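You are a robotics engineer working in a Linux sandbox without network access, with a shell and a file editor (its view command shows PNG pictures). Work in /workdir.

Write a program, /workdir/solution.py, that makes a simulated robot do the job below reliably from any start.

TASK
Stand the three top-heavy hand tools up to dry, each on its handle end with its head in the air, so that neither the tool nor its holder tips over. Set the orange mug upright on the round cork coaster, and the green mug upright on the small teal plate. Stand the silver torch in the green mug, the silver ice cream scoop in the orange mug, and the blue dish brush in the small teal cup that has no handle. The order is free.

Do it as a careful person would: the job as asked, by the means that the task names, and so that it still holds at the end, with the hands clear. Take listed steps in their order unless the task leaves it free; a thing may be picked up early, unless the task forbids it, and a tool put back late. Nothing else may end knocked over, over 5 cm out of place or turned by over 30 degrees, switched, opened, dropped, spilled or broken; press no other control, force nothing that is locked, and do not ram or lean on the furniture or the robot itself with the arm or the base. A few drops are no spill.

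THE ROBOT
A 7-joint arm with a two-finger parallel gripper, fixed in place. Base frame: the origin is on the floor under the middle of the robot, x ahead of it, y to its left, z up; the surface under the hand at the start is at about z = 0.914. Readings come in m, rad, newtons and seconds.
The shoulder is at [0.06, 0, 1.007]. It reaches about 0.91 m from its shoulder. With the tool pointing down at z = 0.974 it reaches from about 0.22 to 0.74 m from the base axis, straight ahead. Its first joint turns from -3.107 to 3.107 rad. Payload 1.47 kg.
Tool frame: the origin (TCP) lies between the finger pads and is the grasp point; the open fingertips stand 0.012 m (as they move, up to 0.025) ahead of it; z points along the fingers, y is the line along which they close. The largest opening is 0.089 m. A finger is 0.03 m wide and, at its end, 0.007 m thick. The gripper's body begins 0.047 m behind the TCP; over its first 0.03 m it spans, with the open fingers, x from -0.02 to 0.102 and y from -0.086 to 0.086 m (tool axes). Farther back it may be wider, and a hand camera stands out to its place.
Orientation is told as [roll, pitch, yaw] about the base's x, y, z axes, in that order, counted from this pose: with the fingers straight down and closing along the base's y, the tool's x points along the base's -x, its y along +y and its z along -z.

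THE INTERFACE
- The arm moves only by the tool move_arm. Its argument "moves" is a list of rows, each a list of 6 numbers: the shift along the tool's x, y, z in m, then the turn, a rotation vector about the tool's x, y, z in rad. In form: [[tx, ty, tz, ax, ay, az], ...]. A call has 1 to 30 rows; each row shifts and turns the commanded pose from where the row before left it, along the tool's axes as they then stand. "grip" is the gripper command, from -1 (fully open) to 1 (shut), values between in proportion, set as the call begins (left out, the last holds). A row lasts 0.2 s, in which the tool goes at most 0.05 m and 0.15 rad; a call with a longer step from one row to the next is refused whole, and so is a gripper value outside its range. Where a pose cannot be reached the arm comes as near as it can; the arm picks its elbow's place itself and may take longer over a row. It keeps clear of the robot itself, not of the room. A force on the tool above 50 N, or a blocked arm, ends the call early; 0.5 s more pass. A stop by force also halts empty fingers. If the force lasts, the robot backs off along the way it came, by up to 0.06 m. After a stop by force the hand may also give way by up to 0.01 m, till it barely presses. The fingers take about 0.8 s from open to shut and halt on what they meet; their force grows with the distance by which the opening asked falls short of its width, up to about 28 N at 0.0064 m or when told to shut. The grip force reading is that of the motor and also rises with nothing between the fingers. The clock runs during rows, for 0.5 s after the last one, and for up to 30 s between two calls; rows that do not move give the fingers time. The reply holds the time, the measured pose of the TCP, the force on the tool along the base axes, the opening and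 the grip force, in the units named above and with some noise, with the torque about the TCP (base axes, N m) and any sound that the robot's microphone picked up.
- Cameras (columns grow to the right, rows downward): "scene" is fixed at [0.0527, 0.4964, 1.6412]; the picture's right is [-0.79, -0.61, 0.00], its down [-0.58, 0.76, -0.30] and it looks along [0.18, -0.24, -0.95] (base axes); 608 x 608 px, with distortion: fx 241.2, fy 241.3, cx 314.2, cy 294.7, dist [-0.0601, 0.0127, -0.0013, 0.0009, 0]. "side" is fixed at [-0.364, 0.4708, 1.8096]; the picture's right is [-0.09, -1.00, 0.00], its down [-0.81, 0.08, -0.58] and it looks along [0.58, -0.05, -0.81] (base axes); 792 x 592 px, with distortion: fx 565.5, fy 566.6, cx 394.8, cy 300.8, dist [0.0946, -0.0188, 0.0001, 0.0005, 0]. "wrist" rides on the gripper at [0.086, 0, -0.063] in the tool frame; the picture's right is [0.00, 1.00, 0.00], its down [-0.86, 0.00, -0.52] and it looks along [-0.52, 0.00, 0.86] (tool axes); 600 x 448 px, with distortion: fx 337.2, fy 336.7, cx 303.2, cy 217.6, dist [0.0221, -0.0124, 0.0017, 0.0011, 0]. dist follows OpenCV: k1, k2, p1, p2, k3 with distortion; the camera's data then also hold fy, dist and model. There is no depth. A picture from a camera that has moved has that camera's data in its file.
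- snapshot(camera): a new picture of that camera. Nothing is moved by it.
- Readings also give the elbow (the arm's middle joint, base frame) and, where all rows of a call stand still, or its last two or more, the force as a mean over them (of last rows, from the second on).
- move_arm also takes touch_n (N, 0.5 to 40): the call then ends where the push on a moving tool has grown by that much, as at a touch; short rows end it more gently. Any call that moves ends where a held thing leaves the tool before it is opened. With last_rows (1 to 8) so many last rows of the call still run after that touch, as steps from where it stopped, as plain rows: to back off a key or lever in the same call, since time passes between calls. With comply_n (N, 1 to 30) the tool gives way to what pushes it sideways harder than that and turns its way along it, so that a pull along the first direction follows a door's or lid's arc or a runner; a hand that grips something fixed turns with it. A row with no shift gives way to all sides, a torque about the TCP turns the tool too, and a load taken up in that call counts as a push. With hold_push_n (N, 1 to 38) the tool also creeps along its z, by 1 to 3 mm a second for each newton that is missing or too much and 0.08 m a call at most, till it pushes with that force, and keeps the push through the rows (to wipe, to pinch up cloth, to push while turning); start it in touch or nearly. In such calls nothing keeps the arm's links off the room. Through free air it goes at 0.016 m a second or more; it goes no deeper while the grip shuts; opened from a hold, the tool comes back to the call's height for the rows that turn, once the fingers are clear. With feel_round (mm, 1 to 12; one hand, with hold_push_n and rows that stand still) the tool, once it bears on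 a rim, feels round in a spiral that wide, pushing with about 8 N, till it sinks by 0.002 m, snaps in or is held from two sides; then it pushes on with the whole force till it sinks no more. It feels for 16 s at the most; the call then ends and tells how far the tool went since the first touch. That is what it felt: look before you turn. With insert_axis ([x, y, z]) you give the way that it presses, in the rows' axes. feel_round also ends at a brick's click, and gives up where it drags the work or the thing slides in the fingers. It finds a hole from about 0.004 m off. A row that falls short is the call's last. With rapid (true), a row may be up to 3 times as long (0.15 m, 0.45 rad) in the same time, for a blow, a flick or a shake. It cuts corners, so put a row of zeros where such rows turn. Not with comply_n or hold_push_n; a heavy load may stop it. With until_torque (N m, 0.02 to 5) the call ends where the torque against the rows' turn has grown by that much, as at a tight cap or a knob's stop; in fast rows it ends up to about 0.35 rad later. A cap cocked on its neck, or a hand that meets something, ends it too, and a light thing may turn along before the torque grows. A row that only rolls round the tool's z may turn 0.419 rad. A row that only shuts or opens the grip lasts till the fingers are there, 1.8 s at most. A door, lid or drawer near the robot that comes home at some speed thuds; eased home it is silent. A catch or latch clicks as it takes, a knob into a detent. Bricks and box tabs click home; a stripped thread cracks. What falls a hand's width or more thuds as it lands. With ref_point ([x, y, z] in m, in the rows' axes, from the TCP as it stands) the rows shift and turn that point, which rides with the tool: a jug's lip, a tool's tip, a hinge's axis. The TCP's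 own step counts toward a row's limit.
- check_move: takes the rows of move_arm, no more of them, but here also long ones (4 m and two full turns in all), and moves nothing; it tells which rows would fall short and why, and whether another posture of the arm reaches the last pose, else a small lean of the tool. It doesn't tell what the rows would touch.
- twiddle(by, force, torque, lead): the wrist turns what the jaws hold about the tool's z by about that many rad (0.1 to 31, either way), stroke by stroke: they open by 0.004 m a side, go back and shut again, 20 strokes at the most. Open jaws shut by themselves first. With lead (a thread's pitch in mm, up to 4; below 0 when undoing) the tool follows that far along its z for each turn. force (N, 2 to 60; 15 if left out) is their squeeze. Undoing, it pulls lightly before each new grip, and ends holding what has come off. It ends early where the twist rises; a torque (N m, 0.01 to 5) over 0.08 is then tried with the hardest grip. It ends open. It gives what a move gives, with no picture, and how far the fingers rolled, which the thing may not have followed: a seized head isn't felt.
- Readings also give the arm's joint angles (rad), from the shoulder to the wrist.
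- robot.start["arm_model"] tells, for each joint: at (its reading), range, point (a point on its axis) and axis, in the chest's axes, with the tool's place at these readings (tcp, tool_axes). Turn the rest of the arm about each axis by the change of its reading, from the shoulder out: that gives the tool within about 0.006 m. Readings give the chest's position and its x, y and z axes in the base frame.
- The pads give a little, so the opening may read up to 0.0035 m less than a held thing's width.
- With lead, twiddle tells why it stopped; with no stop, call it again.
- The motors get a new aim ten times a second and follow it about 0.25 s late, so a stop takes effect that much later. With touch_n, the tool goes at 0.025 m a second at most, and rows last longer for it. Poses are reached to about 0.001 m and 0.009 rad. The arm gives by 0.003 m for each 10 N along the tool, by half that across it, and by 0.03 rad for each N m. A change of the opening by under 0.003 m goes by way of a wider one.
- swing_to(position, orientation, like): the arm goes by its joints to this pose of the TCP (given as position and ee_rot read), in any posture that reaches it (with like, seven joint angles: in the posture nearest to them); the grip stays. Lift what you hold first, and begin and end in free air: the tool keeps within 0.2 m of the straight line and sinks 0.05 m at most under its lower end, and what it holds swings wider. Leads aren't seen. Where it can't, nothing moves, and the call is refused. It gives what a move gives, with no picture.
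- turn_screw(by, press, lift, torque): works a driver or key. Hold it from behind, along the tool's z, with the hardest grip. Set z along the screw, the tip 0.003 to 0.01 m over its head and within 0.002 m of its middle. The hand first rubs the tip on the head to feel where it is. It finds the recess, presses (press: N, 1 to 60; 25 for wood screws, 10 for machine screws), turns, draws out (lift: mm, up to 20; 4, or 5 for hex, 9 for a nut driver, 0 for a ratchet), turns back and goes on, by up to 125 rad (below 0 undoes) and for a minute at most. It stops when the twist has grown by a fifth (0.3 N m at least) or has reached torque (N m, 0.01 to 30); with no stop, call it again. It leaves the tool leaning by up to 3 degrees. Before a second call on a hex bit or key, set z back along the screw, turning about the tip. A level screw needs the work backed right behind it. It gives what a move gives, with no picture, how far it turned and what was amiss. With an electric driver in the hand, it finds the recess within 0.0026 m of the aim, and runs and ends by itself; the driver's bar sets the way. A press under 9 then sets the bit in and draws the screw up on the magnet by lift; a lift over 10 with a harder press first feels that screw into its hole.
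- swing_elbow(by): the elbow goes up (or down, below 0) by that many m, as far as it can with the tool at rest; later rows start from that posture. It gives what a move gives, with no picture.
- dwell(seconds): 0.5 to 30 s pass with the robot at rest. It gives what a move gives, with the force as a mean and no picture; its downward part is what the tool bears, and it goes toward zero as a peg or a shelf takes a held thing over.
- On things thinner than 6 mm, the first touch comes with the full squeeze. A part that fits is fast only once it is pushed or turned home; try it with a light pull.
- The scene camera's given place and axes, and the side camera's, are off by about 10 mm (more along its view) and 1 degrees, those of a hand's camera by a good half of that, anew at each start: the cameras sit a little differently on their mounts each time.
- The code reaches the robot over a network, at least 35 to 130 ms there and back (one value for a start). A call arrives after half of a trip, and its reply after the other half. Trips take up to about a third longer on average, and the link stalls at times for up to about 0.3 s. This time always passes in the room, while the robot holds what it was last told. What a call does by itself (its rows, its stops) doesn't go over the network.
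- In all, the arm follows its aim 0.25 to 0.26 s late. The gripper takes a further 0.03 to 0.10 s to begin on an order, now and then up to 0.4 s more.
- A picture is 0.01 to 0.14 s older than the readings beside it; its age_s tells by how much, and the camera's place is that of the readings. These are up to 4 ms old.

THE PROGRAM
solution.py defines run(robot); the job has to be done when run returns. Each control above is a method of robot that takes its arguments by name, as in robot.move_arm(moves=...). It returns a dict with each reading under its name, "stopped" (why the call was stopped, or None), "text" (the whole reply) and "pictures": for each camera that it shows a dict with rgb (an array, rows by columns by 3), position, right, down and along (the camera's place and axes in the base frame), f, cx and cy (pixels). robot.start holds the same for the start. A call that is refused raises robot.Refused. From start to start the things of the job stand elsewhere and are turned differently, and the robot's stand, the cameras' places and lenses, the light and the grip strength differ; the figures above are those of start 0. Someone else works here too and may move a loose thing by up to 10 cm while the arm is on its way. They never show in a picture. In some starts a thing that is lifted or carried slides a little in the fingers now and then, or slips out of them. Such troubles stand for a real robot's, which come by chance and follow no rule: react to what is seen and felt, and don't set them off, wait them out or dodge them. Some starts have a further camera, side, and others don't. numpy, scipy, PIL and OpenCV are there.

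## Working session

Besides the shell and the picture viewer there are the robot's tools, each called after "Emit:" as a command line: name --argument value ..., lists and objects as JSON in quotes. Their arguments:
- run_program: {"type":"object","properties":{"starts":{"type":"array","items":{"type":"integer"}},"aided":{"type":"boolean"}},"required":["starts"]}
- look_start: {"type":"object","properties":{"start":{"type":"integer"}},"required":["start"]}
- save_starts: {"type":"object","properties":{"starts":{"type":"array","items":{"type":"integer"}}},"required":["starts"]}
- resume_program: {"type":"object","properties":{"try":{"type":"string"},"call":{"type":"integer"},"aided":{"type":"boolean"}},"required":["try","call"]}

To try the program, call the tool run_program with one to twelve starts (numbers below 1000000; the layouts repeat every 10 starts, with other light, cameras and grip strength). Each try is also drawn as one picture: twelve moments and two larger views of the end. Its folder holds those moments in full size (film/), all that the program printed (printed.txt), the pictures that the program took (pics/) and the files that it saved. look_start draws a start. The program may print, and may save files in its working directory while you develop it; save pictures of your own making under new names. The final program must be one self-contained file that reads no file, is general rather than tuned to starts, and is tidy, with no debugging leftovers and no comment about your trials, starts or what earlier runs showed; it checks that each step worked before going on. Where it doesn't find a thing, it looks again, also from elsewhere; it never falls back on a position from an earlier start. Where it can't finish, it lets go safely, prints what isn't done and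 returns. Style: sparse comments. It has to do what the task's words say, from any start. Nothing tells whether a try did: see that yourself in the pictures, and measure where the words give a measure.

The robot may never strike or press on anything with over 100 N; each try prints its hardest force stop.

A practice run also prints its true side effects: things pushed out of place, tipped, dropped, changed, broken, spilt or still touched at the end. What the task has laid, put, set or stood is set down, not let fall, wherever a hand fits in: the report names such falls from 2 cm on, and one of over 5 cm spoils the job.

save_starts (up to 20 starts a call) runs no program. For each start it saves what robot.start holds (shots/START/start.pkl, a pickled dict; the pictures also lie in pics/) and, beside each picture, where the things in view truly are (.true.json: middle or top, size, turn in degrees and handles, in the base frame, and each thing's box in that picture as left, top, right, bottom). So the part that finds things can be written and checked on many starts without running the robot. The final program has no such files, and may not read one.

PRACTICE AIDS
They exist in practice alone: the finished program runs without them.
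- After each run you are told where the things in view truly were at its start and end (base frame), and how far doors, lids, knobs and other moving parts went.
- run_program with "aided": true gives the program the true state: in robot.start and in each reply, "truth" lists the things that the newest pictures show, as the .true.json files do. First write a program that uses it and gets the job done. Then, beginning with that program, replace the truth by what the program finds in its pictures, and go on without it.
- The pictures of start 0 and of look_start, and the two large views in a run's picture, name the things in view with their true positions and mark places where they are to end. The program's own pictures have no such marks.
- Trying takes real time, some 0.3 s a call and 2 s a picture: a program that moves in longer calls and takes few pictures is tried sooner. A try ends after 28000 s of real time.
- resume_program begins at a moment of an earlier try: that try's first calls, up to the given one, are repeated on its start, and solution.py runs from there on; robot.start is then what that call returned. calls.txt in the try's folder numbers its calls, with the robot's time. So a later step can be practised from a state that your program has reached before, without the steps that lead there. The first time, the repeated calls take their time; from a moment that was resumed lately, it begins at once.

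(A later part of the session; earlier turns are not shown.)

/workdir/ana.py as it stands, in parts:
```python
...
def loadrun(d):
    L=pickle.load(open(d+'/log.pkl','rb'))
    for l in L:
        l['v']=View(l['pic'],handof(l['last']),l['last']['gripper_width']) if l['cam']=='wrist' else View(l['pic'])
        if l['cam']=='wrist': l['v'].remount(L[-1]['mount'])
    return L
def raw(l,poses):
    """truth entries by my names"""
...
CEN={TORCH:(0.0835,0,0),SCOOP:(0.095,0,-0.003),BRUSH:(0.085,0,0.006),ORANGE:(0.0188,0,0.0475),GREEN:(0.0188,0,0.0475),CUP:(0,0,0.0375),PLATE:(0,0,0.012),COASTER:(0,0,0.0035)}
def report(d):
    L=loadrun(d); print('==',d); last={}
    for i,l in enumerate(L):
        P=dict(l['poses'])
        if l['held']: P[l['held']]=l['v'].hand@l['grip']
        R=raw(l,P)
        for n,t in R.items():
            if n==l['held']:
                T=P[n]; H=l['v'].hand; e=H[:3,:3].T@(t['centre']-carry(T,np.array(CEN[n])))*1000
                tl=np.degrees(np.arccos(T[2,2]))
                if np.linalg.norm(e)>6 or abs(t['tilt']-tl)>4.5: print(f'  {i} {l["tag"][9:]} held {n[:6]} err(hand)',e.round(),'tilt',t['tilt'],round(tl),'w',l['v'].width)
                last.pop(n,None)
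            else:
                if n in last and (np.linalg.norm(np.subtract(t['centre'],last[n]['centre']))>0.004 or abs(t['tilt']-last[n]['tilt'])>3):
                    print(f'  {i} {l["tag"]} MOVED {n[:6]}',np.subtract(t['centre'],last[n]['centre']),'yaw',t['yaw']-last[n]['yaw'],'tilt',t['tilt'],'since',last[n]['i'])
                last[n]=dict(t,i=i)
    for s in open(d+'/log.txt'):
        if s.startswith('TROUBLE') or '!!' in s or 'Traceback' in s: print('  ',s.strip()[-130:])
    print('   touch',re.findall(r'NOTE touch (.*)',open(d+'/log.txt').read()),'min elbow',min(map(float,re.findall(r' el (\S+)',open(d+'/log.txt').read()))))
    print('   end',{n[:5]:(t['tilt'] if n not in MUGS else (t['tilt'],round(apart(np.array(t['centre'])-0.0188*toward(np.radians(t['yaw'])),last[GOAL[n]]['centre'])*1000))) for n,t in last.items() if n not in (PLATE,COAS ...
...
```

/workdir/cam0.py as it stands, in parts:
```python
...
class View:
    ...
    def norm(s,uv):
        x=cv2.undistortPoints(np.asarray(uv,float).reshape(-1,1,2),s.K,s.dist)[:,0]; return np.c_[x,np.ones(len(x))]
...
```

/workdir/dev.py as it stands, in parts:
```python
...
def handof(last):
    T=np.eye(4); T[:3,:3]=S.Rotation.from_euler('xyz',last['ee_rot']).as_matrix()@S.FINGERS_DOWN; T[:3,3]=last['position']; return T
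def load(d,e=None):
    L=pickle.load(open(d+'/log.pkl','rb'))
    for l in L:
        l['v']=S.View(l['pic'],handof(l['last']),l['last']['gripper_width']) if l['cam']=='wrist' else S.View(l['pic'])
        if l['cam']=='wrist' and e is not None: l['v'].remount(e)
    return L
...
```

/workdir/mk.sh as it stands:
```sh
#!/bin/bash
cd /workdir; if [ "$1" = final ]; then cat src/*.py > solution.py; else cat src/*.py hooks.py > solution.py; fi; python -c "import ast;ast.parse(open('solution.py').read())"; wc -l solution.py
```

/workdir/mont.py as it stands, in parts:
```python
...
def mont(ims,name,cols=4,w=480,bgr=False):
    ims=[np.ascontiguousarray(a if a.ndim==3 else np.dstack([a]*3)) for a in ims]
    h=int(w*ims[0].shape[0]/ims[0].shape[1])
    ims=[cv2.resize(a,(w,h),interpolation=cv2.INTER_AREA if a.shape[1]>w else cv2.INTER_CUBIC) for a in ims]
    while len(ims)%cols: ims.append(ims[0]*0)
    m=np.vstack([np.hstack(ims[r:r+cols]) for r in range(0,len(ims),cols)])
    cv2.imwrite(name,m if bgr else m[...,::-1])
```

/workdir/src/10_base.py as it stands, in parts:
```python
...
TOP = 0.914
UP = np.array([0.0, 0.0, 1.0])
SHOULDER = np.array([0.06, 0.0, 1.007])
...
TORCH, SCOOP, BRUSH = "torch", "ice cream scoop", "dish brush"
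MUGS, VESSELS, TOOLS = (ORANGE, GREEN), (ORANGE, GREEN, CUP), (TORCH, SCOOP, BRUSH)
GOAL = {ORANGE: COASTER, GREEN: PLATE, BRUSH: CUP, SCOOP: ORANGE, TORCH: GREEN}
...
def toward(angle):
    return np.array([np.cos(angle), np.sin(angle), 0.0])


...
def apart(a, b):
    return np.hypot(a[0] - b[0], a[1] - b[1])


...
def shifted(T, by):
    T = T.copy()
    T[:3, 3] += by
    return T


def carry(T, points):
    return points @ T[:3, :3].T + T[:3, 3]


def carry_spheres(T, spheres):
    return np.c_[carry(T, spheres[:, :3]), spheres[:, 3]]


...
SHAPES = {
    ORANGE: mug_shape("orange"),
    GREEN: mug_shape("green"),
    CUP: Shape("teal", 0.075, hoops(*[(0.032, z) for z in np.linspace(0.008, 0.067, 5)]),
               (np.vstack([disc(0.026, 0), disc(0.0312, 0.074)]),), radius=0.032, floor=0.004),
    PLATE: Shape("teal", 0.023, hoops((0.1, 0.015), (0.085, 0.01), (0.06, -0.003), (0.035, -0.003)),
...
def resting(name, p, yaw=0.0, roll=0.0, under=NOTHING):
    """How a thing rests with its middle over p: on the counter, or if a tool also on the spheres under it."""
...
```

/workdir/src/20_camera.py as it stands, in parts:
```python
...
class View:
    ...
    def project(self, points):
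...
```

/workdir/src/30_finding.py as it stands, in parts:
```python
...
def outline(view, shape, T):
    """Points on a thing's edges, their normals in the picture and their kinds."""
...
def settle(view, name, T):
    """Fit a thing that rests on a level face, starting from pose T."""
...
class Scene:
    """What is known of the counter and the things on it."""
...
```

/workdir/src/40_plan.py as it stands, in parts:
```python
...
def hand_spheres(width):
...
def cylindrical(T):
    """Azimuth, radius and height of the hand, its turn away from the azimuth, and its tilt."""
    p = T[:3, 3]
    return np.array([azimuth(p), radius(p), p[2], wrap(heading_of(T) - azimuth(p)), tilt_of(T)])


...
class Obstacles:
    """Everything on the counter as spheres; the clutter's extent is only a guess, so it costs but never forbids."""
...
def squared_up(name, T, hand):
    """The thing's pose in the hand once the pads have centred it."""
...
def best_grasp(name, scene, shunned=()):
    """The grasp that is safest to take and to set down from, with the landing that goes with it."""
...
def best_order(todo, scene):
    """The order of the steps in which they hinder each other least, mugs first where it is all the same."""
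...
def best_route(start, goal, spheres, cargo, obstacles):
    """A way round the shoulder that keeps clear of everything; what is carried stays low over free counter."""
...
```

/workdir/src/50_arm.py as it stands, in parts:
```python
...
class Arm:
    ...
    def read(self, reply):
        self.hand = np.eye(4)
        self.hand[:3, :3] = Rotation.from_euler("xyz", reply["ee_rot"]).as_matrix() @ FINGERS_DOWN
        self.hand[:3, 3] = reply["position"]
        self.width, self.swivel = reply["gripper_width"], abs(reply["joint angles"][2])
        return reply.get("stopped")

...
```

```bash
cd /workdir; cat > t15.py <<'E'
# offline planner dry run
from ana import *
SC={**pickle.load(open('SC0.pkl','rb')),**pickle.load(open('SC1.pkl','rb'))}
def scene(st):
    sc=Scene(); vars(sc).update(copy.deepcopy(SC[st][0])); return sc
COL=dict(orange=(255,128,0),green=(0,160,0),teal=(0,160,160),cork=(160,120,60),metal=(120,120,120),brush=(80,170,255))
def px(p): return (int((1-(p[1]-SHOULDER[1]))*300),int((1-(p[0]-SHOULDER[0]))*300))
def drawscene(sc):
    g=cv2.resize(np.where(sc.ground>0,255,200).astype(np.uint8).T[::-1,::-1],(600,600)); im=np.dstack([g]*3).copy()
    for c in sc.clutter: cv2.circle(im,px(c),3,(150,150,150),-1)
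    for n,T in sc.poses.items():
        for c in carry_spheres(T,SHAPES[n].spheres): cv2.circle(im,px(c),int(c[3]*300),COL[SHAPES[n].colour],-1)
    cv2.circle(im,px(SHOULDER),5,(255,0,0),-1); return im
if __name__=='__main__':
  ims=[]
  for st in range(1,11):
    sc=scene(st); im=drawscene(sc); t=time.time(); order=best_order(list(GOAL),sc); print(st,f'order {time.time()-t:.1f}s',end=' ')
    for n in order:
        t=time.time(); g,end=best_grasp(n,sc); c=cylindrical(g.hand); grip=squared_up(n,sc.poses[n],g.hand); H=end.over@np.linalg.inv(grip); t1=time.time()
        cargo=carry_spheres(grip,SHAPES[n].spheres)
        cost,way=best_route(shifted(g.hand,0.035*UP),H,np.vstack([hand_spheres(g.width),cargo]),cargo,Obstacles(sc,n))
        low=[carry_spheres(h,cargo) for h in way]
        print(f'\n    {n[:5]} {g.cost-end.cost:.1f}+{end.cost:.1f} d{c[3]:.1f} t{c[4]:.2f} o{g.opening*1000:.0f} T{cylindrical(H)[3]:.1f} route {cost:.1f} n{len(way)} t {t1-t:.1f} {time.time()-t1:.1f} h',' '.join(f'{100*((l[:,2]-l[:,3]).min()-TOP):.0f}' for l in low[::2]),end='')
        cv2.polylines(im,[np.array([px(l[:,:3].mean(0)) for l in low])],False,tuple(int(0.7*x) for x in COL[SHAPES[n].colour]),1)
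        sc.poses[n]=end.rest
    print(); ims.append(im[20:380,40:520] )
  mont(ims,'v/a.png',cols=4,w=480)
E
python t15.py
```

```text
1 order 1.2s 
    green 0.0+0.0 d0.1 t0.70 o36 T0.0 route 8.7 n26 t 0.0 1.0 h 4 4 4 4 4 4 4 4 3 5 5 5 4
    orang 0.0+0.0 d0.1 t0.70 o36 T0.1 route 3.3 n11 t 0.0 0.4 h 4 4 4 4 4 4
    dish  0.4+0.4 d1.5 t-0.15 o51 T-0.0 route 6.6 n39 t 0.0 0.6 h 4 4 4 4 4 4 4 3 2 2 2 2 4 6 7 8 10 11 9 10
    torch 0.0+2.2 d-2.1 t-0.15 o67 T-0.0 route 13.2 n45 t 0.1 1.1 h 3 3 5 5 5 5 6 7 7 4 4 4 4 5 6 7 8 10 12 13 13 11 12
    ice c 0.0+1.0 d-2.3 t-0.15 o40 T0.0 route 9.1 n39 t 0.0 1.0 h 4 4 4 4 4 4 4 3 2 2 2 2 2 2 5 8 11 13 11 13
2 order 1.3s 
    green 0.0+0.0 d-0.1 t0.70 o36 T-0.0 route 7.4 n23 t 0.0 0.8 h 3 3 3 3 3 3 3 3 5 5 3 4
    orang 0.0+0.0 d-0.1 t0.70 o36 T-0.1 route 2.6 n8 t 0.0 0.3 h 4 4 4 4
    dish  0.0+0.7 d1.6 t-0.15 o51 T0.0 route 6.9 n35 t 0.0 0.4 h 4 4 4 4 4 4 3 2 2 2 2 2 2 5 7 9 9 10
    ice c 0.0+1.6 d2.5 t-0.15 o40 T0.0 route 11.9 n53 t 0.1 1.4 h 5 7 9 11 13 13 14 14 14 14 13 15 15 13 13 13 13 13 13 13 13 13 13 13 13 12 13
    torch 0.0+2.2 d-2.0 t-0.15 o67 T0.0 route 14.0 n49 t 0.1 1.2 h 3 3 3 3 3 5 7 7 7 6 2 2 2 2 2 2 4 5 7 8 10 12 13 12 12
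3 order 1.0s 
    green 1.0+0.0 d0.0 t0.70 o36 T0.1 route 7.6 n20 t 0.0 0.6 h 4 4 4 4 4 4 5 5 5 4
    orang 1.2+0.0 d0.1 t0.40 o36 T0.1 route 2.9 n9 t 0.0 0.3 h 4 4 4 4 4
    dish  0.0+0.1 d2.5 t-0.15 o51 T0.0 route 7.3 n47 t 0.0 0.7 h 4 4 4 4 4 4 4 4 3 2 2 2 2 2 2 2 2 2 3 6 8 9 9 10
    ice c 0.2+1.0 d-2.1 t-0.15 o40 T0.0 route 9.2 n38 t 0.0 0.9 h 4 4 5 5 4 4 4 3 2 2 3 6 6 8 10 12 13 13 13
    torch 0.0+2.2 d-1.5 t-0.15 o67 T0.0 route 11.4 n42 t 0.1 0.9 h 3 3 3 3 3 3 3 3 2 2 2 2 2 2 2 2 3 7 11 13 12
4 order 1.1s 
    green 0.0+0.0 d0.0 t0.70 o36 T0.0 route 7.2 n23 t 0.0 0.9 h 3 3 3 3 3 3 3 3 5 5 3 4
    orang 0.0+0.0 d0.1 t0.70 o36 T0.1 route 3.1 n10 t 0.0 0.4 h 4 4 4 4 4
    ice c 0.0+1.0 d-2.2 t-0.15 o40 T0.0 route 9.0 n38 t 0.0 0.9 h 4 4 7 11 11 7 4 3 2 3 5 7 8 10 11 13 13 13 13
    torch 0.0+2.2 d1.2 t-0.15 o67 T0.0 route 9.3 n26 t 0.1 0.7 h 3 3 3 3 3 2 2 2 2 6 9 13 12
    dish  0.0+0.0 d1.0 t-0.15 o51 T0.0 route 7.0 n29 t 0.0 0.7 h 4 4 4 4 4 3 2 2 2 2 2 5 8 9 10
5 order 1.2s 
    orang 0.0+0.0 d0.1 t0.70 o36 T0.0 route 3.8 n15 t 0.0 0.6 h 3 3 3 3 3 3 3 4
    green 0.0+0.0 d-0.1 t0.70 o36 T-0.0 route 6.8 n24 t 0.0 1.0 h 4 4 4 4 4 4 4 4 5 5 5 4
    dish  1.8+0.0 d0.2 t-0.15 o51 T0.0 route 5.2 n26 t 0.0 0.5 h 4 4 4 4 6 7 7 7 8 9 11 9 10
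    torch 0.0+2.2 d-2.0 t-0.15 o67 T0.0 route 13.0 n44 t 0.1 1.0 h 3 4 5 5 5 5 5 5 6 6 6 6 6 6 7 8 10 11 13 13 13 12
    ice c 0.0+1.0 d-2.2 t-0.15 o40 T0.0 route 8.4 n37 t 0.0 0.9 h 4 4 4 4 4 4 4 2 2 2 3 5 7 9 11 13 13 11 13
6 order 1.1s 
    green 0.0+0.0 d0.0 t0.70 o36 T0.0 route 15.5 n24 t 0.0 0.9 h 4 9 11 11 11 4 4 4 5 5 5 4
    orang 0.0+0.0 d0.1 t0.70 o36 T0.1 route 4.0 n15 t 0.0 0.5 h 4 4 4 4 4 4 4 4
    dish  0.0+0.0 d-1.6 t-0.15 o51 T0.0 route 6.2 n41 t 0.0 0.6 h 4 4 4 4 4 4 4 3 2 2 2 2 2 2 2 4 6 8 9 9 10
    ice c 0.0+1.0 d-2.2 t-0.15 o40 T0.0 route 8.3 n38 t 0.0 0.7 h 4 4 4 4 4 4 4 3 2 3 5 8 9 11 12 13 13 13 13
    torch 0.0+2.2 d0.7 t-0.15 o67 T0.0 route 8.5 n26 t 0.1 0.5 h 3 3 3 3 3 2 2 2 3 6 9 13 12
7 order 0.9s 
    green 0.1+0.0 d0.1 t0.70 o36 T0.1 route 9.0 n29 t 0.0 0.9 h 4 4 4 4 4 4 4 4 4 4 4 5 5 4 4
    torch 0.0+2.2 d-0.6 t-0.15 o67 T0.0 route 9.2 n26 t 0.1 0.5 h 3 3 3 3 3 2 4 6 7 9 12 13 12
    orang 0.0+0.0 d-0.1 t0.70 o36 T-0.1 route 2.5 n8 t 0.0 0.2 h 4 4 4 4
    dish  0.0+0.0 d0.3 t-0.15 o51 T0.0 route 5.3 n26 t 0.0 0.4 h 4 4 4 4 4 5 5 6 7 8 10 9 10
    ice c 0.0+1.0 d-2.5 t-0.15 o40 T0.0 route 9.1 n40 t 0.0 0.7 h 4 4 4 4 4 4 5 5 2 2 3 6 8 9 11 12 13 13 13 13
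8 order 1.5s 
    green 0.0+0.0 d-0.0 t0.70 o36 T-0.1 route 12.5 n31 t 0.0 0.8 h 3 3 3 3 3 3 3 3 3 3 3 3 5 5 3 4
    orang 0.0+0.0 d-0.1 t0.70 o36 T-0.1 route 2.7 n8 t 0.0 0.3 h 4 4 4 4
    ice c 1.1+1.0 d-0.8 t-0.15 o40 T0.0 route 6.9 n26 t 0.0 0.4 h 4 4 4 4 4 2 3 6 9 12 13 13 13
    dish  0.0+1.9 d-0.3 t-0.15 o51 T0.0 route 5.7 n26 t 0.1 0.4 h 4 4 4 4 4 2 2 2 3 5 8 11 10
    torch 1.2+2.2 d-1.5 t0.05 o67 T0.0 route 9.0 n40 t 0.1 0.9 h 3 3 3 3 3 3 3 3 2 2 2 2 4 5 7 9 11 12 13 12
9 order 1.1s 
    green 0.0+0.0 d-0.0 t0.70 o36 T-0.0 route 11.4 n32 t 0.0 1.2 h 3 3 3 3 3 3 3 3 3 3 3 3 5 5 5 4
    orang 0.0+0.0 d0.1 t0.70 o36 T0.1 route 2.6 n8 t 0.0 0.4 h 3 3 3 4
    dish  0.4+0.0 d-2.7 t-0.15 o51 T0.0 route 6.7 n48 t 0.0 0.7 h 4 4 4 4 4 4 4 4 4 2 2 2 2 2 2 2 2 3 5 6 8 9 9 10
    torch 0.0+2.2 d-2.0 t-0.15 o67 T-0.0 route 13.6 n48 t 0.1 1.1 h 3 5 5 5 7 5 5 3 3 2 4 4 2 2 2 3 5 6 8 9 11 13 13 12
    ice c 0.0+1.0 d-2.2 t-0.15 o40 T0.0 route 7.7 n33 t 0.0 0.7 h 4 4 4 4 4 4 3 2 2 2 5 7 9 12 13 13 13
10 order 2.3s 
    green 0.0+0.0 d0.0 t0.70 o36 T0.0 route 10.7 n27 t 0.0 1.0 h 4 4 4 4 4 4 4 4 4 4 5 5 3 4
    orang 0.4+0.0 d-0.1 t0.70 o36 T-0.1 route 4.8 n20 t 0.0 0.6 h 3 3 3 3 3 3 3 3 3 4
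    dish  0.4+2.1 d-2.7 t-0.15 o51 T-0.0 route 7.8 n50 t 0.1 0.9 h 4 4 4 4 4 4 4 4 4 3 2 2 2 2 2 2 2 2 2 4 5 7 9 9 10
    ice c 0.0+1.0 d2.3 t-0.15 o40 T0.0 route 7.4 n50 t 0.0 1.6 h 4 4 4 4 4 4 4 4 4 3 2 2 2 3 5 7 9 10 11 12 13 13 13 13 13
    torch 0.0+2.2 d-2.0 t-0.15 o67 T0.0 route 9.0 n47 t 0.1 1.3 h 3 3 3 3 3 3 3 3 3 2 2 2 2 2 3 5 7 8 10 11 13 13 12 12
```

View /workdir/v/a.png

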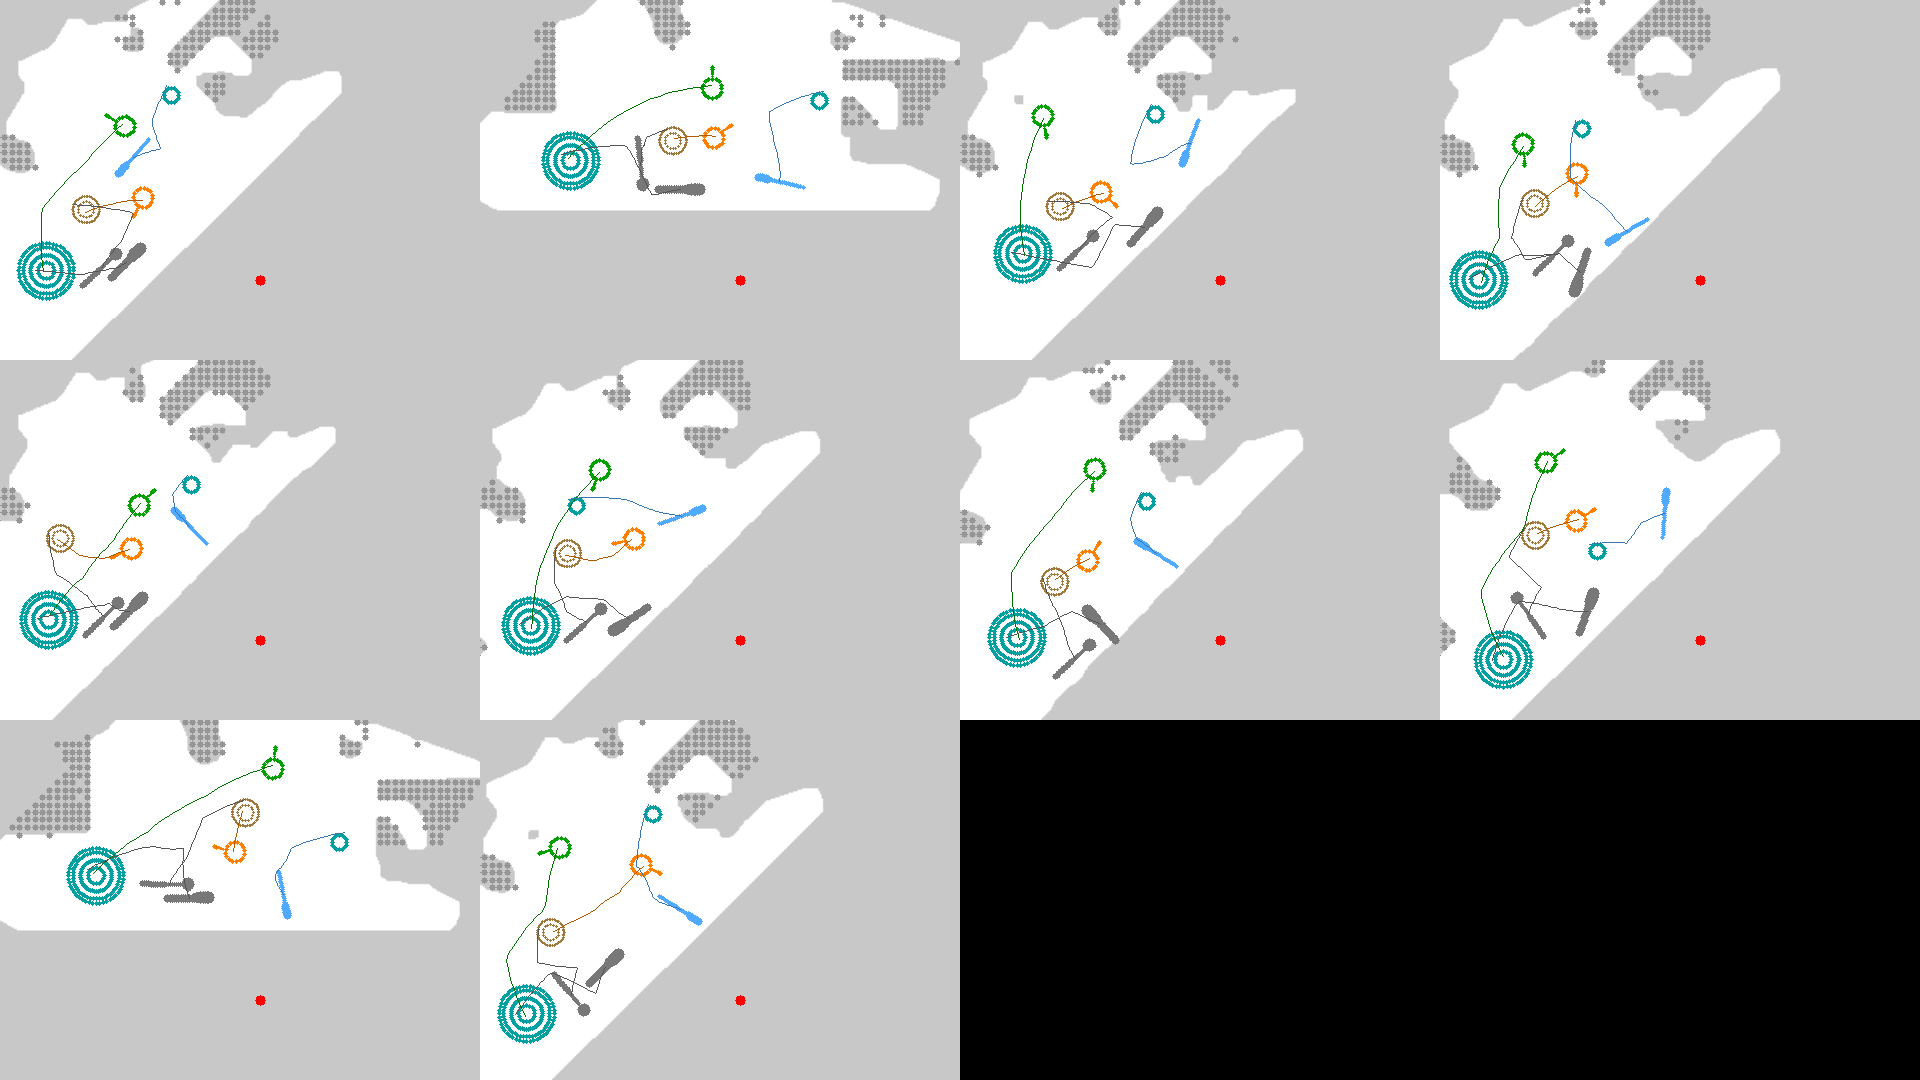

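```bash
cd /workdir; python - <<'E'
s=open('ana.py').read()
a=s.index('def report(d):')
s=s[:a]+'''def verdict(last):
    out=[]
    def axis(n):
        t=last[n]; return np.array(t['centre'])-(0.0188*toward(np.radians(t['yaw'])) if n in MUGS else 0)
    for n in GOAL:
        if n not in last or GOAL[n] not in last: out.append(f'{n[:5]} ??'); continue
        off=apart(axis(n),axis(GOAL[n]))*1000; t=last[n]
        ok=(off<15 and t['tilt']<3) if n in MUGS else (off<30 and 0.985<t['centre'][2]<1.02 and 45<t['tilt']<135)
        out.append(f"{n[:5]} {off:.0f}/{t['tilt']}"+('' if ok else ' BAD'))
    return ', '.join(out)
def report(d):
    L=pickle.load(open(d+'/log.pkl','rb')); print('==',d); last={}
    for i,l in enumerate(L):
        P=dict(l['poses']); H=handof(l['last'])
        if l['held']: P[l['held']]=H@(l['seen_grip'] if l.get('seen_grip') is not None else l['grip'])
        R=raw(l,P)
        for n,t in R.items():
            if n==l['held']:
                T=P[n]; e=H[:3,:3].T@(t['centre']-carry(T,np.array(CEN[n])))*1000
                tl=np.degrees(np.arccos(np.clip(T[2,2],-1,1)))
                if np.linalg.norm(e)>6 or abs(t['tilt']-tl)>4.5: print(f'  {i} {l["tag"][9:]} held {n[:6]} err(hand)',e.round(),'tilt',t['tilt'],round(tl),'w',l['last']['gripper_width'])
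                last.pop(n,None)
            else:
                if n in last and (np.linalg.norm(np.subtract(t['centre'],last[n]['centre']))>0.004 or abs(t['tilt']-last[n]['tilt'])>3):
                    print(f'  {i} {l["tag"]} MOVED {n[:6]}',np.subtract(t['centre'],last[n]['centre']),'yaw',t['yaw']-last[n]['yaw'],'tilt',t['tilt'],'since',last[n]['i'])
                last[n]=dict(t,i=i)
    txt=open(d+'/log.txt').read()
    for s in txt.splitlines():
        if s.startswith('TROUBLE') or '!!' in s or 'Traceback' in s or 'NOT SEEN' in s or 'DROP' in s: print('  ',s.strip()[-130:])
    print('   touch',re.findall(r'NOTE touch \\S+ (.*)',txt),'min elbow',min(map(float,re.findall(r' el (\\S+)',txt))),'pics',len(L),'clock',L[-1]['last']['clock'],re.findall(r'END cpu \\d+',txt),'min in_hand',min(re.findall(r'in_hand (\\S+)',txt),default=0))
    if L[0]['truth']: print('   end',verdict(last))
if __name__=='__main__':
    for a in sys.argv[1:]:
        for d in sorted(glob.glob(f'runs/{a}*')): report(d)
'''
open('ana.py','w').write(s)
E
./mk.sh
```

```text
1582 solution.py
```

Emit:
run_program --starts '[20,21]' --aided true

```text
start 20: the program ran to its end; ended at 334 s after 144 calls; force stops 0; side effects: none; picture: runs/009_start20/film.png
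truly, at the start (base frame, m): mug middle [0.502, 0.313, 0.962], turned -113.0 degrees; cork coaster middle [0.286, 0.632, 0.917], turned -132.0 degrees; mug middle [0.563, 0.617, 0.962], turned 105.0 degrees; side plate middle [0.014, 0.713, 0.926], turned -44.0 degrees; torch middle [0.168, 0.451, 0.936], turned -45.0 degrees; mug top [0.568, 0.599, 0.92], turned 105.0 degrees; dish brush middle [0.363, 0.201, 0.928], turned -123.0 degrees; brush cup top [0.68, 0.29, 0.918], turned -20.0 degrees; ice cream scoop middle [0.083, 0.569, 0.927], turned -140.0 degrees; mug top [0.51, 0.33, 0.92], turned -113.0 degrees
truly, at the end (base frame, m): mug middle [0.287, 0.614, 0.968], turned -80.0 degrees; cork coaster middle [0.286, 0.631, 0.917], turned -132.0 degrees; mug middle [-0.005, 0.72, 0.967], turned 149.0 degrees; side plate middle [0.014, 0.713, 0.926], turned -44.0 degrees; torch middle [0.009, 0.723, 1.007], turned 95.0 degrees; mug top [0.011, 0.71, 0.925], turned 149.0 degrees; dish brush middle [0.702, 0.297, 0.997], turned 21.0 degrees; brush cup top [0.68, 0.29, 0.918], turned -20.0 degrees; ice cream scoop middle [0.291, 0.655, 1.007], turned 70.0 degrees; mug top [0.284, 0.632, 0.927], turned -80.0 degrees; brush cup middle [0.68, 0.29, 0.952], turned -20.0 degrees; hand soap pump middle [0.9, 0.424, 1.092], slid to -0.0 (shut 0.0, open 0.013); hand soap bottle middle [0.901, 0.428, 0.992], turned -20.0 degrees
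truly, parts that move: hand soap pump slides from 0 (shut) to 13 (open) mm: -0 at the start, -0 to -0 on the way, -0 at the end; pod drawer slides from 0 (shut) to 220 (open) mm: 0 at the start, 0 to 0 on the way, 0 at the end; left tip-out tray turns from 0 (shut) to 40 (open) degrees: -0 at the start, -0 to -0 on the way, -0 at the end; milk frother on button slides from 0 (shut) to 2 (open) mm: -0 at the start, -0 to -0 on the way, -0 at the end

start 21: the program ran to its end; ended at 413 s after 193 calls; force stops 0; side effects: none; picture: runs/009_start21/film.png
truly, at the start (base frame, m): mug middle [0.317, 0.397, 0.962], turned 154.0 degrees; cork coaster middle [0.296, 0.581, 0.917], turned 144.0 degrees; mug middle [0.581, 0.467, 0.962], turned 60.0 degrees; side plate middle [0.092, 0.714, 0.926], turned -45.0 degrees; torch middle [0.12, 0.445, 0.936], turned -45.0 degrees; mug top [0.572, 0.45, 0.92], turned 60.0 degrees; dish brush middle [0.47, 0.423, 0.928], turned 138.0 degrees; brush cup top [0.675, 0.295, 0.918], turned -154.0 degrees; ice cream scoop middle [0.098, 0.532, 0.927], turned -45.0 degrees
truly, at the end (base frame, m): mug middle [0.28, 0.585, 0.968], turned 166.0 degrees; cork coaster middle [0.296, 0.581, 0.917], turned 144.0 degrees; mug middle [0.085, 0.729, 0.967], turned 108.0 degrees; side plate middle [0.092, 0.714, 0.926], turned -45.0 degrees; torch middle [0.091, 0.725, 1.008], turned 86.0 degrees; mug top [0.091, 0.711, 0.925], turned 108.0 degrees; dish brush middle [0.696, 0.303, 0.996], turned 24.0 degrees; brush cup top [0.676, 0.295, 0.918], turned -154.0 degrees; ice cream scoop middle [0.31, 0.602, 1.008], turned 68.0 degrees; mug top [0.298, 0.581, 0.927], turned 166.0 degrees; brush cup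 middle [0.676, 0.295, 0.952], turned -154.0 degrees; hand soap pump middle [0.852, 0.418, 1.092], slid to -0.0 (shut 0.0, open 0.013); hand soap bottle middle [0.853, 0.422, 0.992], turned -20.0 degrees
truly, parts that move: hand soap pump slides from 0 (shut) to 13 (open) mm: -0 at the start, -0 to -0 on the way, -0 at the end; milk frother on button slides from 0 (shut) to 2 (open) mm: -0 at the start, -0 to -0 on the way, -0 at the end; frother whisk turns from 0 (shut) to 360 (open) degrees: -0 at the start, -0 to -0 on the way, -0 at the end; faucet spout turns from -35 (shut) to 75 (open) degrees: 0 at the start, 0 to 0 on the way, 0 at the end; cup size dial turns from 0 (shut) to 120 (open) degrees: 0 at the start, 0 to 0 on the way, 0 at the end; coffee maker brew button slides from 0 (shut) to 2 (open) mm: -0 at the start, -0 to -0 on the way, -0 at the end
Trying again: the ice cream scoop does not go down to its place
```

```bash
cd /workdir; python ana.py 009; grep -n "" runs/009_start21/log.txt | grep -B60 -A12 "TROUBLE" | cut -c1-210
```

```text
== runs/009_start20
   .0397 F [0.4, 0.6, 0.3] el 1.2928 J [1.1, -0.4, 0.3, 2.0, 0.2, 0.9, -0.2] !! out of reach, approached as far as the arm can: row 1
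   82 F [-0.5, -0.1, -0.8] el 1.2815 J [1.0, 0.2, 0.6, 1.8, -0.3, 1.1, -2.1] !! out of reach, approached as far as the arm can: row 1
   touch ['1', '-0', ' -3', 'c -3', '-1'] min elbow 1.2067 pics 46 clock 334.0 ['END cpu 63'] min in_hand 0.57
   end orang 3/0, green 4/0, dish  23/58, ice c 24/54, torch 13/60
== runs/009_start21
  39 pick held ice cr err(hand) [4. 2. 0.] tilt 5 172 w 0.0194
  40 deliver>seek held ice cr err(hand) [ 1.  3. -6.] tilt 72 97 w 0.0194
  41 deliver held ice cr err(hand) [ -2.   2. -16.] tilt 64 96 w 0.0194
  42 deliver>seek held ice cr err(hand) [ -4.   2. -20.] tilt 55 102 w 0.0194
  43 deliver held ice cr err(hand) [ -4.   2. -19.] tilt 53 105 w 0.0194
  44 deliver>seek held ice cr err(hand) [ -3.   2. -22.] tilt 46 108 w 0.0189
  45 deliver held ice cr err(hand) [ -4.   1. -21.] tilt 50 104 w 0.0189
   NOT SEEN torch 0.46
   TROUBLE the ice cream scoop does not go down to its place transfer>deliver
   99 F [-0.7, -0.2, 0.0] el 1.3009 J [1.0, -0.3, -0.5, 2.0, -0.2, 0.6, 0.2] !! out of reach, approached as far as the arm can: row 1
   touch ['0', '0', ' -2', '-0', 'c 15', 'c -4'] min elbow 1.2339 pics 62 clock 412.8 ['END cpu 84'] min in_hand 0.52
   end orang 2/0, green 3/0, dish  22/57, ice c 25/58, torch 14/64
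136:   in_hand 0.73 moved 0.3 mm 0.2 deg
137:104 233.7 cpu0.6 move_ transfer>deliver>set_down 2 {} [0.0931, 0.7538, 1.1832] w 0.0434 F [0.0, -0.5, -1.9] el 1.2627 J [1.4, 0.4, 0.2, 1.5, -0.2, 0.2, 0.1]
138:105 239.4 cpu0.0 move_ transfer>deliver>set_down 5 {'touch_n': 2.5} [0.0929, 0.7246, 1.0688] w 0.0434 F [0.7, 0.6, -0.3] el 1.2606 J [1.6, 0.4, -0.1, 1.9, -0.3, -0.2, 0.3] STOP stopped in row 4: the force o
139:106 241.1 cpu0.0 move_ transfer>deliver>set_down 3 {'touch_n': 2.5} [0.0918, 0.7423, 1.0655] w 0.0434 F [-0.3, -0.7, -0.3] el 1.2554 J [1.4, 0.4, 0.1, 1.7, -0.2, 0.1, 0.2] STOP stopped in row 3: the force o
140:NOTE touch torch -0
141:107 242.2 cpu0.0 move_ transfer>deliver>set_down>let_go 1 {'grip': -0.51} [0.0918, 0.7422, 1.0655] w 0.0668 F [0.9, -0.4, 0.0] el 1.2557 J [1.4, 0.4, 0.1, 1.7, -0.2, 0.1, 0.2]
142:108 243.8 cpu0.0 move_ transfer>deliver>set_down>let_go 5 {} [0.0873, 0.6777, 1.0933] w 0.0668 F [-0.2, -0.8, 0.7] el 1.2877 J [1.3, 0.2, 0.2, 2.0, -0.2, 0.1, 0.2]
143:109 pic 34 transfer>deliver>set_down>let_go
144:110 246.2 cpu0.1 move_ transfer>find>seek>travel 9 {} [0.0874, 0.5919, 1.2252] w 0.0668 F [-0.3, 0.2, -0.1] el 1.3051 J [1.2, -0.2, 0.3, 1.9, 0.1, 0.6, -0.1]
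145:111 pic 35 transfer>find>seek
146:   spot torch 0.92 [0.092 0.73  1.002] [89. 62. -0.]
147:112 249.4 cpu0.8 move_ transfer>find>seek>travel 9 {} [0.0901, 0.4575, 1.212] w 0.0668 F [-0.7, -0.7, 0.4] el 1.2918 J [1.3, -0.5, 0.2, 2.0, 0.1, 1.0, -0.1]
148:113 pic 36 transfer>find>seek
149:   spot ice cream scoop 0.85 [0.095 0.535 0.929] [-46.   2.  -0.]
150:114 250.9 cpu0.3 move_ transfer>pick>approach 1 {'grip': 0.1} [0.0901, 0.4577, 1.2122] w 0.04 F [-0.9, 0.0, 0.4] el 1.2935 J [1.3, -0.5, 0.2, 2.0, 0.1, 1.0, -0.1]
151:115 257.5 cpu0.0 move_ transfer>pick>approach>travel 30 {} [0.1108, 0.4959, 1.1028] w 0.04 F [-1.1, -1.0, -0.1] el 1.2915 J [1.2, 0.1, 0.2, 1.5, 0.1, 1.6, 1.2]
152:116 261.0 cpu0.0 move_ transfer>pick>approach>travel 15 {} [0.1197, 0.5134, 1.0559] w 0.04 F [1.4, 1.0, -0.4] el 1.2974 J [1.2, 0.1, 0.2, 1.8, 0.1, 1.2, 2.2]
153:117 pic 37 transfer>pick>approach
154:   spot ice cream scoop 0.67 [0.092 0.54  0.925] [-46.  -3. 180.]
155:118 263.4 cpu1.6 move_ transfer>pick>approach 1 {'grip': 0.1} [0.1197, 0.5134, 1.0559] w 0.04 F [0.8, 0.3, 0.7] el 1.2974 J [1.2, 0.1, 0.2, 1.8, 0.1, 1.2, 2.2]
156:119 264.9 cpu0.0 move_ transfer>pick>approach>travel 5 {} [0.1138, 0.5155, 1.0543] w 0.04 F [0.0, 0.2, -0.2] el 1.2968 J [1.2, 0.1, 0.2, 1.8, 0.1, 1.2, 2.2]
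157:120 pic 38 transfer>pick>approach
158:   spot ice cream scoop 0.74 [0.092 0.54  0.925] [-46.  -3. 180.]
159:121 267.6 cpu1.3 move_ transfer>pick 4 {} [0.1139, 0.5179, 1.0012] w 0.04 F [-0.4, -0.5, -0.2] el 1.296 J [1.2, 0.1, 0.2, 1.9, 0.1, 1.1, 2.2]
160:122 270.6 cpu0.0 move_ transfer>pick 3 {'touch_n': 4} [0.1154, 0.5167, 0.9445] w 0.04 F [0.5, 0.8, -0.2] el 1.2943 J [1.2, 0.1, 0.2, 2.0, 0.1, 0.9, 2.2]
161:123 271.7 cpu0.0 move_ transfer>pick 1 {'grip': 1.0} [0.1151, 0.5167, 0.9446] w 0.0194 F [0.3, 0.1, -0.3] el 1.2937 J [1.2, 0.1, 0.2, 2.0, 0.1, 0.9, 2.2]
162:124 273.1 cpu0.0 move_ transfer>pick 4 {} [0.1154, 0.516, 0.9801] w 0.0194 F [0.2, 1.0, -1.0] el 1.2925 J [1.2, 0.1, 0.2, 1.9, 0.1, 1.0, 2.2]
163:125 pic 39 transfer>pick
164:   in_hand 0.53 moved 1.7 mm 9.1 deg
165:126 281.0 cpu1.3 move_ transfer>deliver>seek>travel 30 {} [0.1558, 0.5236, 1.0988] w 0.0194 F [-0.6, -0.4, -0.8] el 1.3058 J [1.1, -0.2, 0.2, 2.1, 0.1, 0.7, -0.1]
166:127 284.1 cpu0.0 move_ transfer>deliver>seek>travel 13 {} [0.1736, 0.5259, 1.164] w 0.0194 F [-0.7, 0.8, -0.7] el 1.2981 J [1.3, -0.4, 0.1, 2.4, 0.3, -0.0, -0.3]
167:128 pic 40 transfer>deliver>seek
168:   in_hand 0.52 moved 7.7 mm 9.8 deg
169:   spot orange mug 0.92 [0.299 0.58  0.921] [165.   0.   0.]
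170:129 287.8 cpu1.1 move_ transfer>deliver>travel 10 {} [0.3101, 0.6043, 1.1679] w 0.0194 F [-0.2, 0.4, -1.2] el 1.2972 J [1.0, 0.0, 0.2, 1.9, -0.0, 0.2, 0.0]
171:130 pic 41 transfer>deliver
172:   in_hand 0.56 moved 11.1 mm 8.6 deg
173:131 289.9 cpu0.5 move_ transfer>deliver>set_down 4 {} [0.3067, 0.5999, 1.1714] w 0.0194 F [-0.3, -0.2, -1.0] el 1.2982 J [1.0, 0.0, 0.2, 1.8, -0.0, 0.5, 0.0]
174:132 292.8 cpu0.0 move_ transfer>deliver>set_down 5 {'touch_n': 2.5} [0.303, 0.5886, 1.1263] w 0.0194 F [0.3, 0.1, 0.5] el 1.3003 J [1.0, 0.0, 0.2, 1.9, -0.0, 0.4, 0.0] STOP stopped in row 2: the force on th
175:133 294.1 cpu0.0 move_ transfer>deliver>set_down 4 {} [0.3069, 0.6009, 1.1719] w 0.0194 F [-0.3, -0.1, -1.8] el 1.2966 J [1.0, 0.1, 0.2, 1.8, -0.0, 0.5, 0.0]
176:134 296.5 cpu0.2 move_ transfer>deliver>seek>travel 8 {} [0.1786, 0.5766, 1.1722] w 0.0194 F [0.7, 0.3, -1.3] el 1.3042 J [1.0, -0.2, 0.3, 2.0, 0.1, 0.5, -0.1]
177:135 pic 42 transfer>deliver>seek
178:   in_hand 0.61 moved 4.4 mm 2.5 deg
179:   spot orange mug 0.99 [0.299 0.579 0.921] [165.   0.   0.]
180:136 299.8 cpu0.9 move_ transfer>deliver>travel 9 {} [0.3096, 0.5976, 1.1716] w 0.0194 F [-0.1, 0.6, -0.8] el 1.2968 J [0.9, 0.1, 0.2, 1.7, -0.0, 0.6, 0.0]
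181:137 pic 43 transfer>deliver
182:   in_hand 0.57 moved 0.3 mm 0.7 deg
183:138 301.2 cpu0.3 move_ transfer>deliver>set_down 2 {} [0.308, 0.5976, 1.1748] w 0.0194 F [-0.9, 0.4, -0.3] el 1.2982 J [0.9, 0.1, 0.2, 1.7, -0.0, 0.6, 0.0]
184:139 305.2 cpu0.0 move_ transfer>deliver>set_down 5 {'touch_n': 2.5} [0.3003, 0.5779, 1.1015] w 0.0189 F [1.0, -0.2, -1.6] el 1.2994 J [0.9, 0.0, 0.3, 2.0, -0.0, 0.4, -0.0] STOP stopped in row 3: the force o
185:140 306.7 cpu0.0 move_ transfer>deliver>set_down 5 {} [0.3086, 0.599, 1.1747] w 0.0189 F [-0.3, -0.1, -0.8] el 1.2952 J [0.9, 0.1, 0.3, 1.7, -0.0, 0.6, 0.0]
186:141 309.5 cpu0.5 move_ transfer>deliver>seek>travel 9 {} [0.1809, 0.5749, 1.1743] w 0.0189 F [0.3, -0.3, -0.7] el 1.301 J [1.0, -0.2, 0.3, 2.0, 0.1, 0.6, -0.1]
187:142 pic 44 transfer>deliver>seek
188:   in_hand 0.62 moved 1.4 mm 3.7 deg
189:   spot orange mug 1.00 [0.299 0.58  0.921] [165.   0.   0.]
190:143 313.3 cpu1.3 move_ transfer>deliver>travel 9 {} [0.3063, 0.5936, 1.1733] w 0.0189 F [0.9, 0.2, -1.1] el 1.299 J [0.9, 0.0, 0.3, 1.8, 0.0, 0.4, -0.0]
191:144 pic 45 transfer>deliver
192:   in_hand 0.61 moved 0.5 mm 0.6 deg
193:145 315.1 cpu0.7 move_ transfer>deliver>set_down 2 {} [0.3061, 0.5954, 1.1752] w 0.0189 F [-0.5, -0.1, -0.6] el 1.2984 J [0.9, 0.0, 0.3, 1.8, -0.0, 0.5, 0.0]
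194:146 318.9 cpu0.0 move_ transfer>deliver>set_down 5 {'touch_n': 2.5} [0.2995, 0.5781, 1.1064] w 0.0189 F [0.0, -0.5, -0.4] el 1.302 J [0.9, -0.0, 0.3, 2.0, -0.0, 0.3, 0.0] STOP stopped in row 3: the force on
195:147 320.5 cpu0.0 move_ transfer>deliver>set_down 5 {} [0.3072, 0.5955, 1.174] w 0.0189 F [0.4, -1.4, -1.5] el 1.2974 J [0.9, 0.0, 0.3, 1.8, -0.0, 0.5, 0.0]
196:TROUBLE the ice cream scoop does not go down to its place transfer>deliver
197:148 327.8 cpu0.8 move_ recover>park>travel 30 {} [0.2805, 0.4198, 1.0307] w 0.0189 F [-1.0, 0.0, -1.3] el 1.2443 J [0.9, 0.5, 0.3, 1.2, -0.1, 2.0, 0.1]
198:149 329.3 cpu0.0 move_ recover>park>travel 5 {} [0.307, 0.4095, 0.991] w 0.0189 F [0.4, -0.2, -0.8] el 1.2421 J [0.8, 0.5, 0.3, 1.3, -0.1, 1.9, 0.1]
199:150 330.3 cpu0.0 move_ recover>park>set_down 2 {} [0.3059, 0.4098, 0.9916] w 0.0189 F [-0.6, 0.1, -0.3] el 1.2412 J [0.8, 0.5, 0.3, 1.3, -0.1, 1.9, 0.1]
200:151 332.0 cpu0.0 move_ recover>park>set_down 3 {'touch_n': 2.5} [0.3056, 0.4092, 0.9711] w 0.0189 F [-0.6, -0.2, -1.0] el 1.2424 J [0.8, 0.5, 0.3, 1.4, -0.1, 1.8, 0.1] STOP stopped in row 1: the force on th
201:NOTE touch ice c 15
202:152 333.2 cpu0.0 move_ recover>park>set_down>let_go 1 {'grip': 0.1} [0.3056, 0.4092, 0.9712] w 0.0398 F [0.1, -0.6, -0.1] el 1.2424 J [0.8, 0.5, 0.3, 1.4, -0.1, 1.8, 0.1]
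203:153 334.7 cpu0.0 move_ recover>park>set_down>let_go 5 {} [0.3047, 0.4093, 1.0414] w 0.0398 F [-0.9, 0.5, 0.4] el 1.2405 J [0.8, 0.5, 0.3, 1.2, -0.1, 2.0, 0.1]
204:154 pic 46 recover>park>set_down>let_go
205:155 335.9 cpu0.0 move_ recover 3 {} [0.3037, 0.4093, 1.0739] w 0.0398 F [-0.6, -0.2, 0.4] el 1.2339 J [0.9, 0.5, 0.3, 1.0, -0.1, 2.1, 0.1]
206:156 pic 47 recover
207:157 341.1 cpu0.2 move_ find>seek>travel 22 {} [0.262, 0.337, 1.2184] w 0.0398 F [0.1, 0.2, -0.7] el 1.2791 J [0.7, -0.6, 0.2, 2.0, 0.1, 1.3, -0.1]
208:158 pic 48 find>seek
```

```bash
cd /workdir; cat > t16.py <<'E'
from ana import *
from PIL import Image
def draw(v,n,T,img,col):
    p,_,k=outline(v,SHAPES[n],T)
    for u in v.project(p): cv2.circle(img,tuple(np.int32(u)),1,col,-1)
out=[]
for d,i in (('009_start21',36),('009_start21',37),('009_start21',38),('009_start21',39),('007_start7',50),('007_start7',51),('007_start7',61),('006_start5',34)):
    L=loadrun('runs/'+d); v=L[i]['v']; t=raw(L[i],L[i]['poses'])[SCOOP]
    p=np.array(t['centre']); img=v.rgb.copy(); r=[]
    for roll in (0,np.pi):
        yaw=np.radians(t['yaw'])
        s=settle(v,SCOOP,resting(SCOOP,p-0.005*toward(yaw),yaw,roll)); r.append((round(float(s.merit),2),np.round(s.edges[:2],2)))
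    print(d,i,t['tilt'],r)
    u=np.int32(v.project(p+0.07*toward(yaw))); img=np.pad(img,((100,100),(100,100),(0,0)))
    h=int(0.05*337/np.linalg.norm(p-v.p)); h=min(h,100)
    out.append(cv2.resize(img[u[1]+100-h:u[1]+100+h,u[0]+100-h:u[0]+100+h],(400,400),interpolation=cv2.INTER_CUBIC))
mont(out,'v/a.png',4,400)
E
python t16.py
```

```text
009_start21 36 0 [(0.86, array([0.56, 0.67])), (0.63, array([0.52, 0.  ]))]
009_start21 37 0 [(0.71, array([0.51, 0.46])), (0.67, array([0.54, 0.  ]))]
009_start21 38 0 [(0.7, array([0.53, 0.53])), (0.73, array([0.56, 0.  ]))]
009_start21 39 5 [(0.0, array([0.23, 0.3 ])), (0.0, array([0.27, 0.  ]))]
007_start7 50 177 [(0.34, array([0.54, 0.25])), (0.84, array([0.71, 0.  ]))]
007_start7 51 177 [(0.23, array([0.45, 0.26])), (0.48, array([0.47, 0.  ]))]
007_start7 61 177 [(0.24, array([0.46, 0.26])), (0.52, array([0.48, 0.  ]))]
006_start5 34 0 [(0.61, array([0.49, 0.45])), (0.49, array([0.47, 0.  ]))]
```

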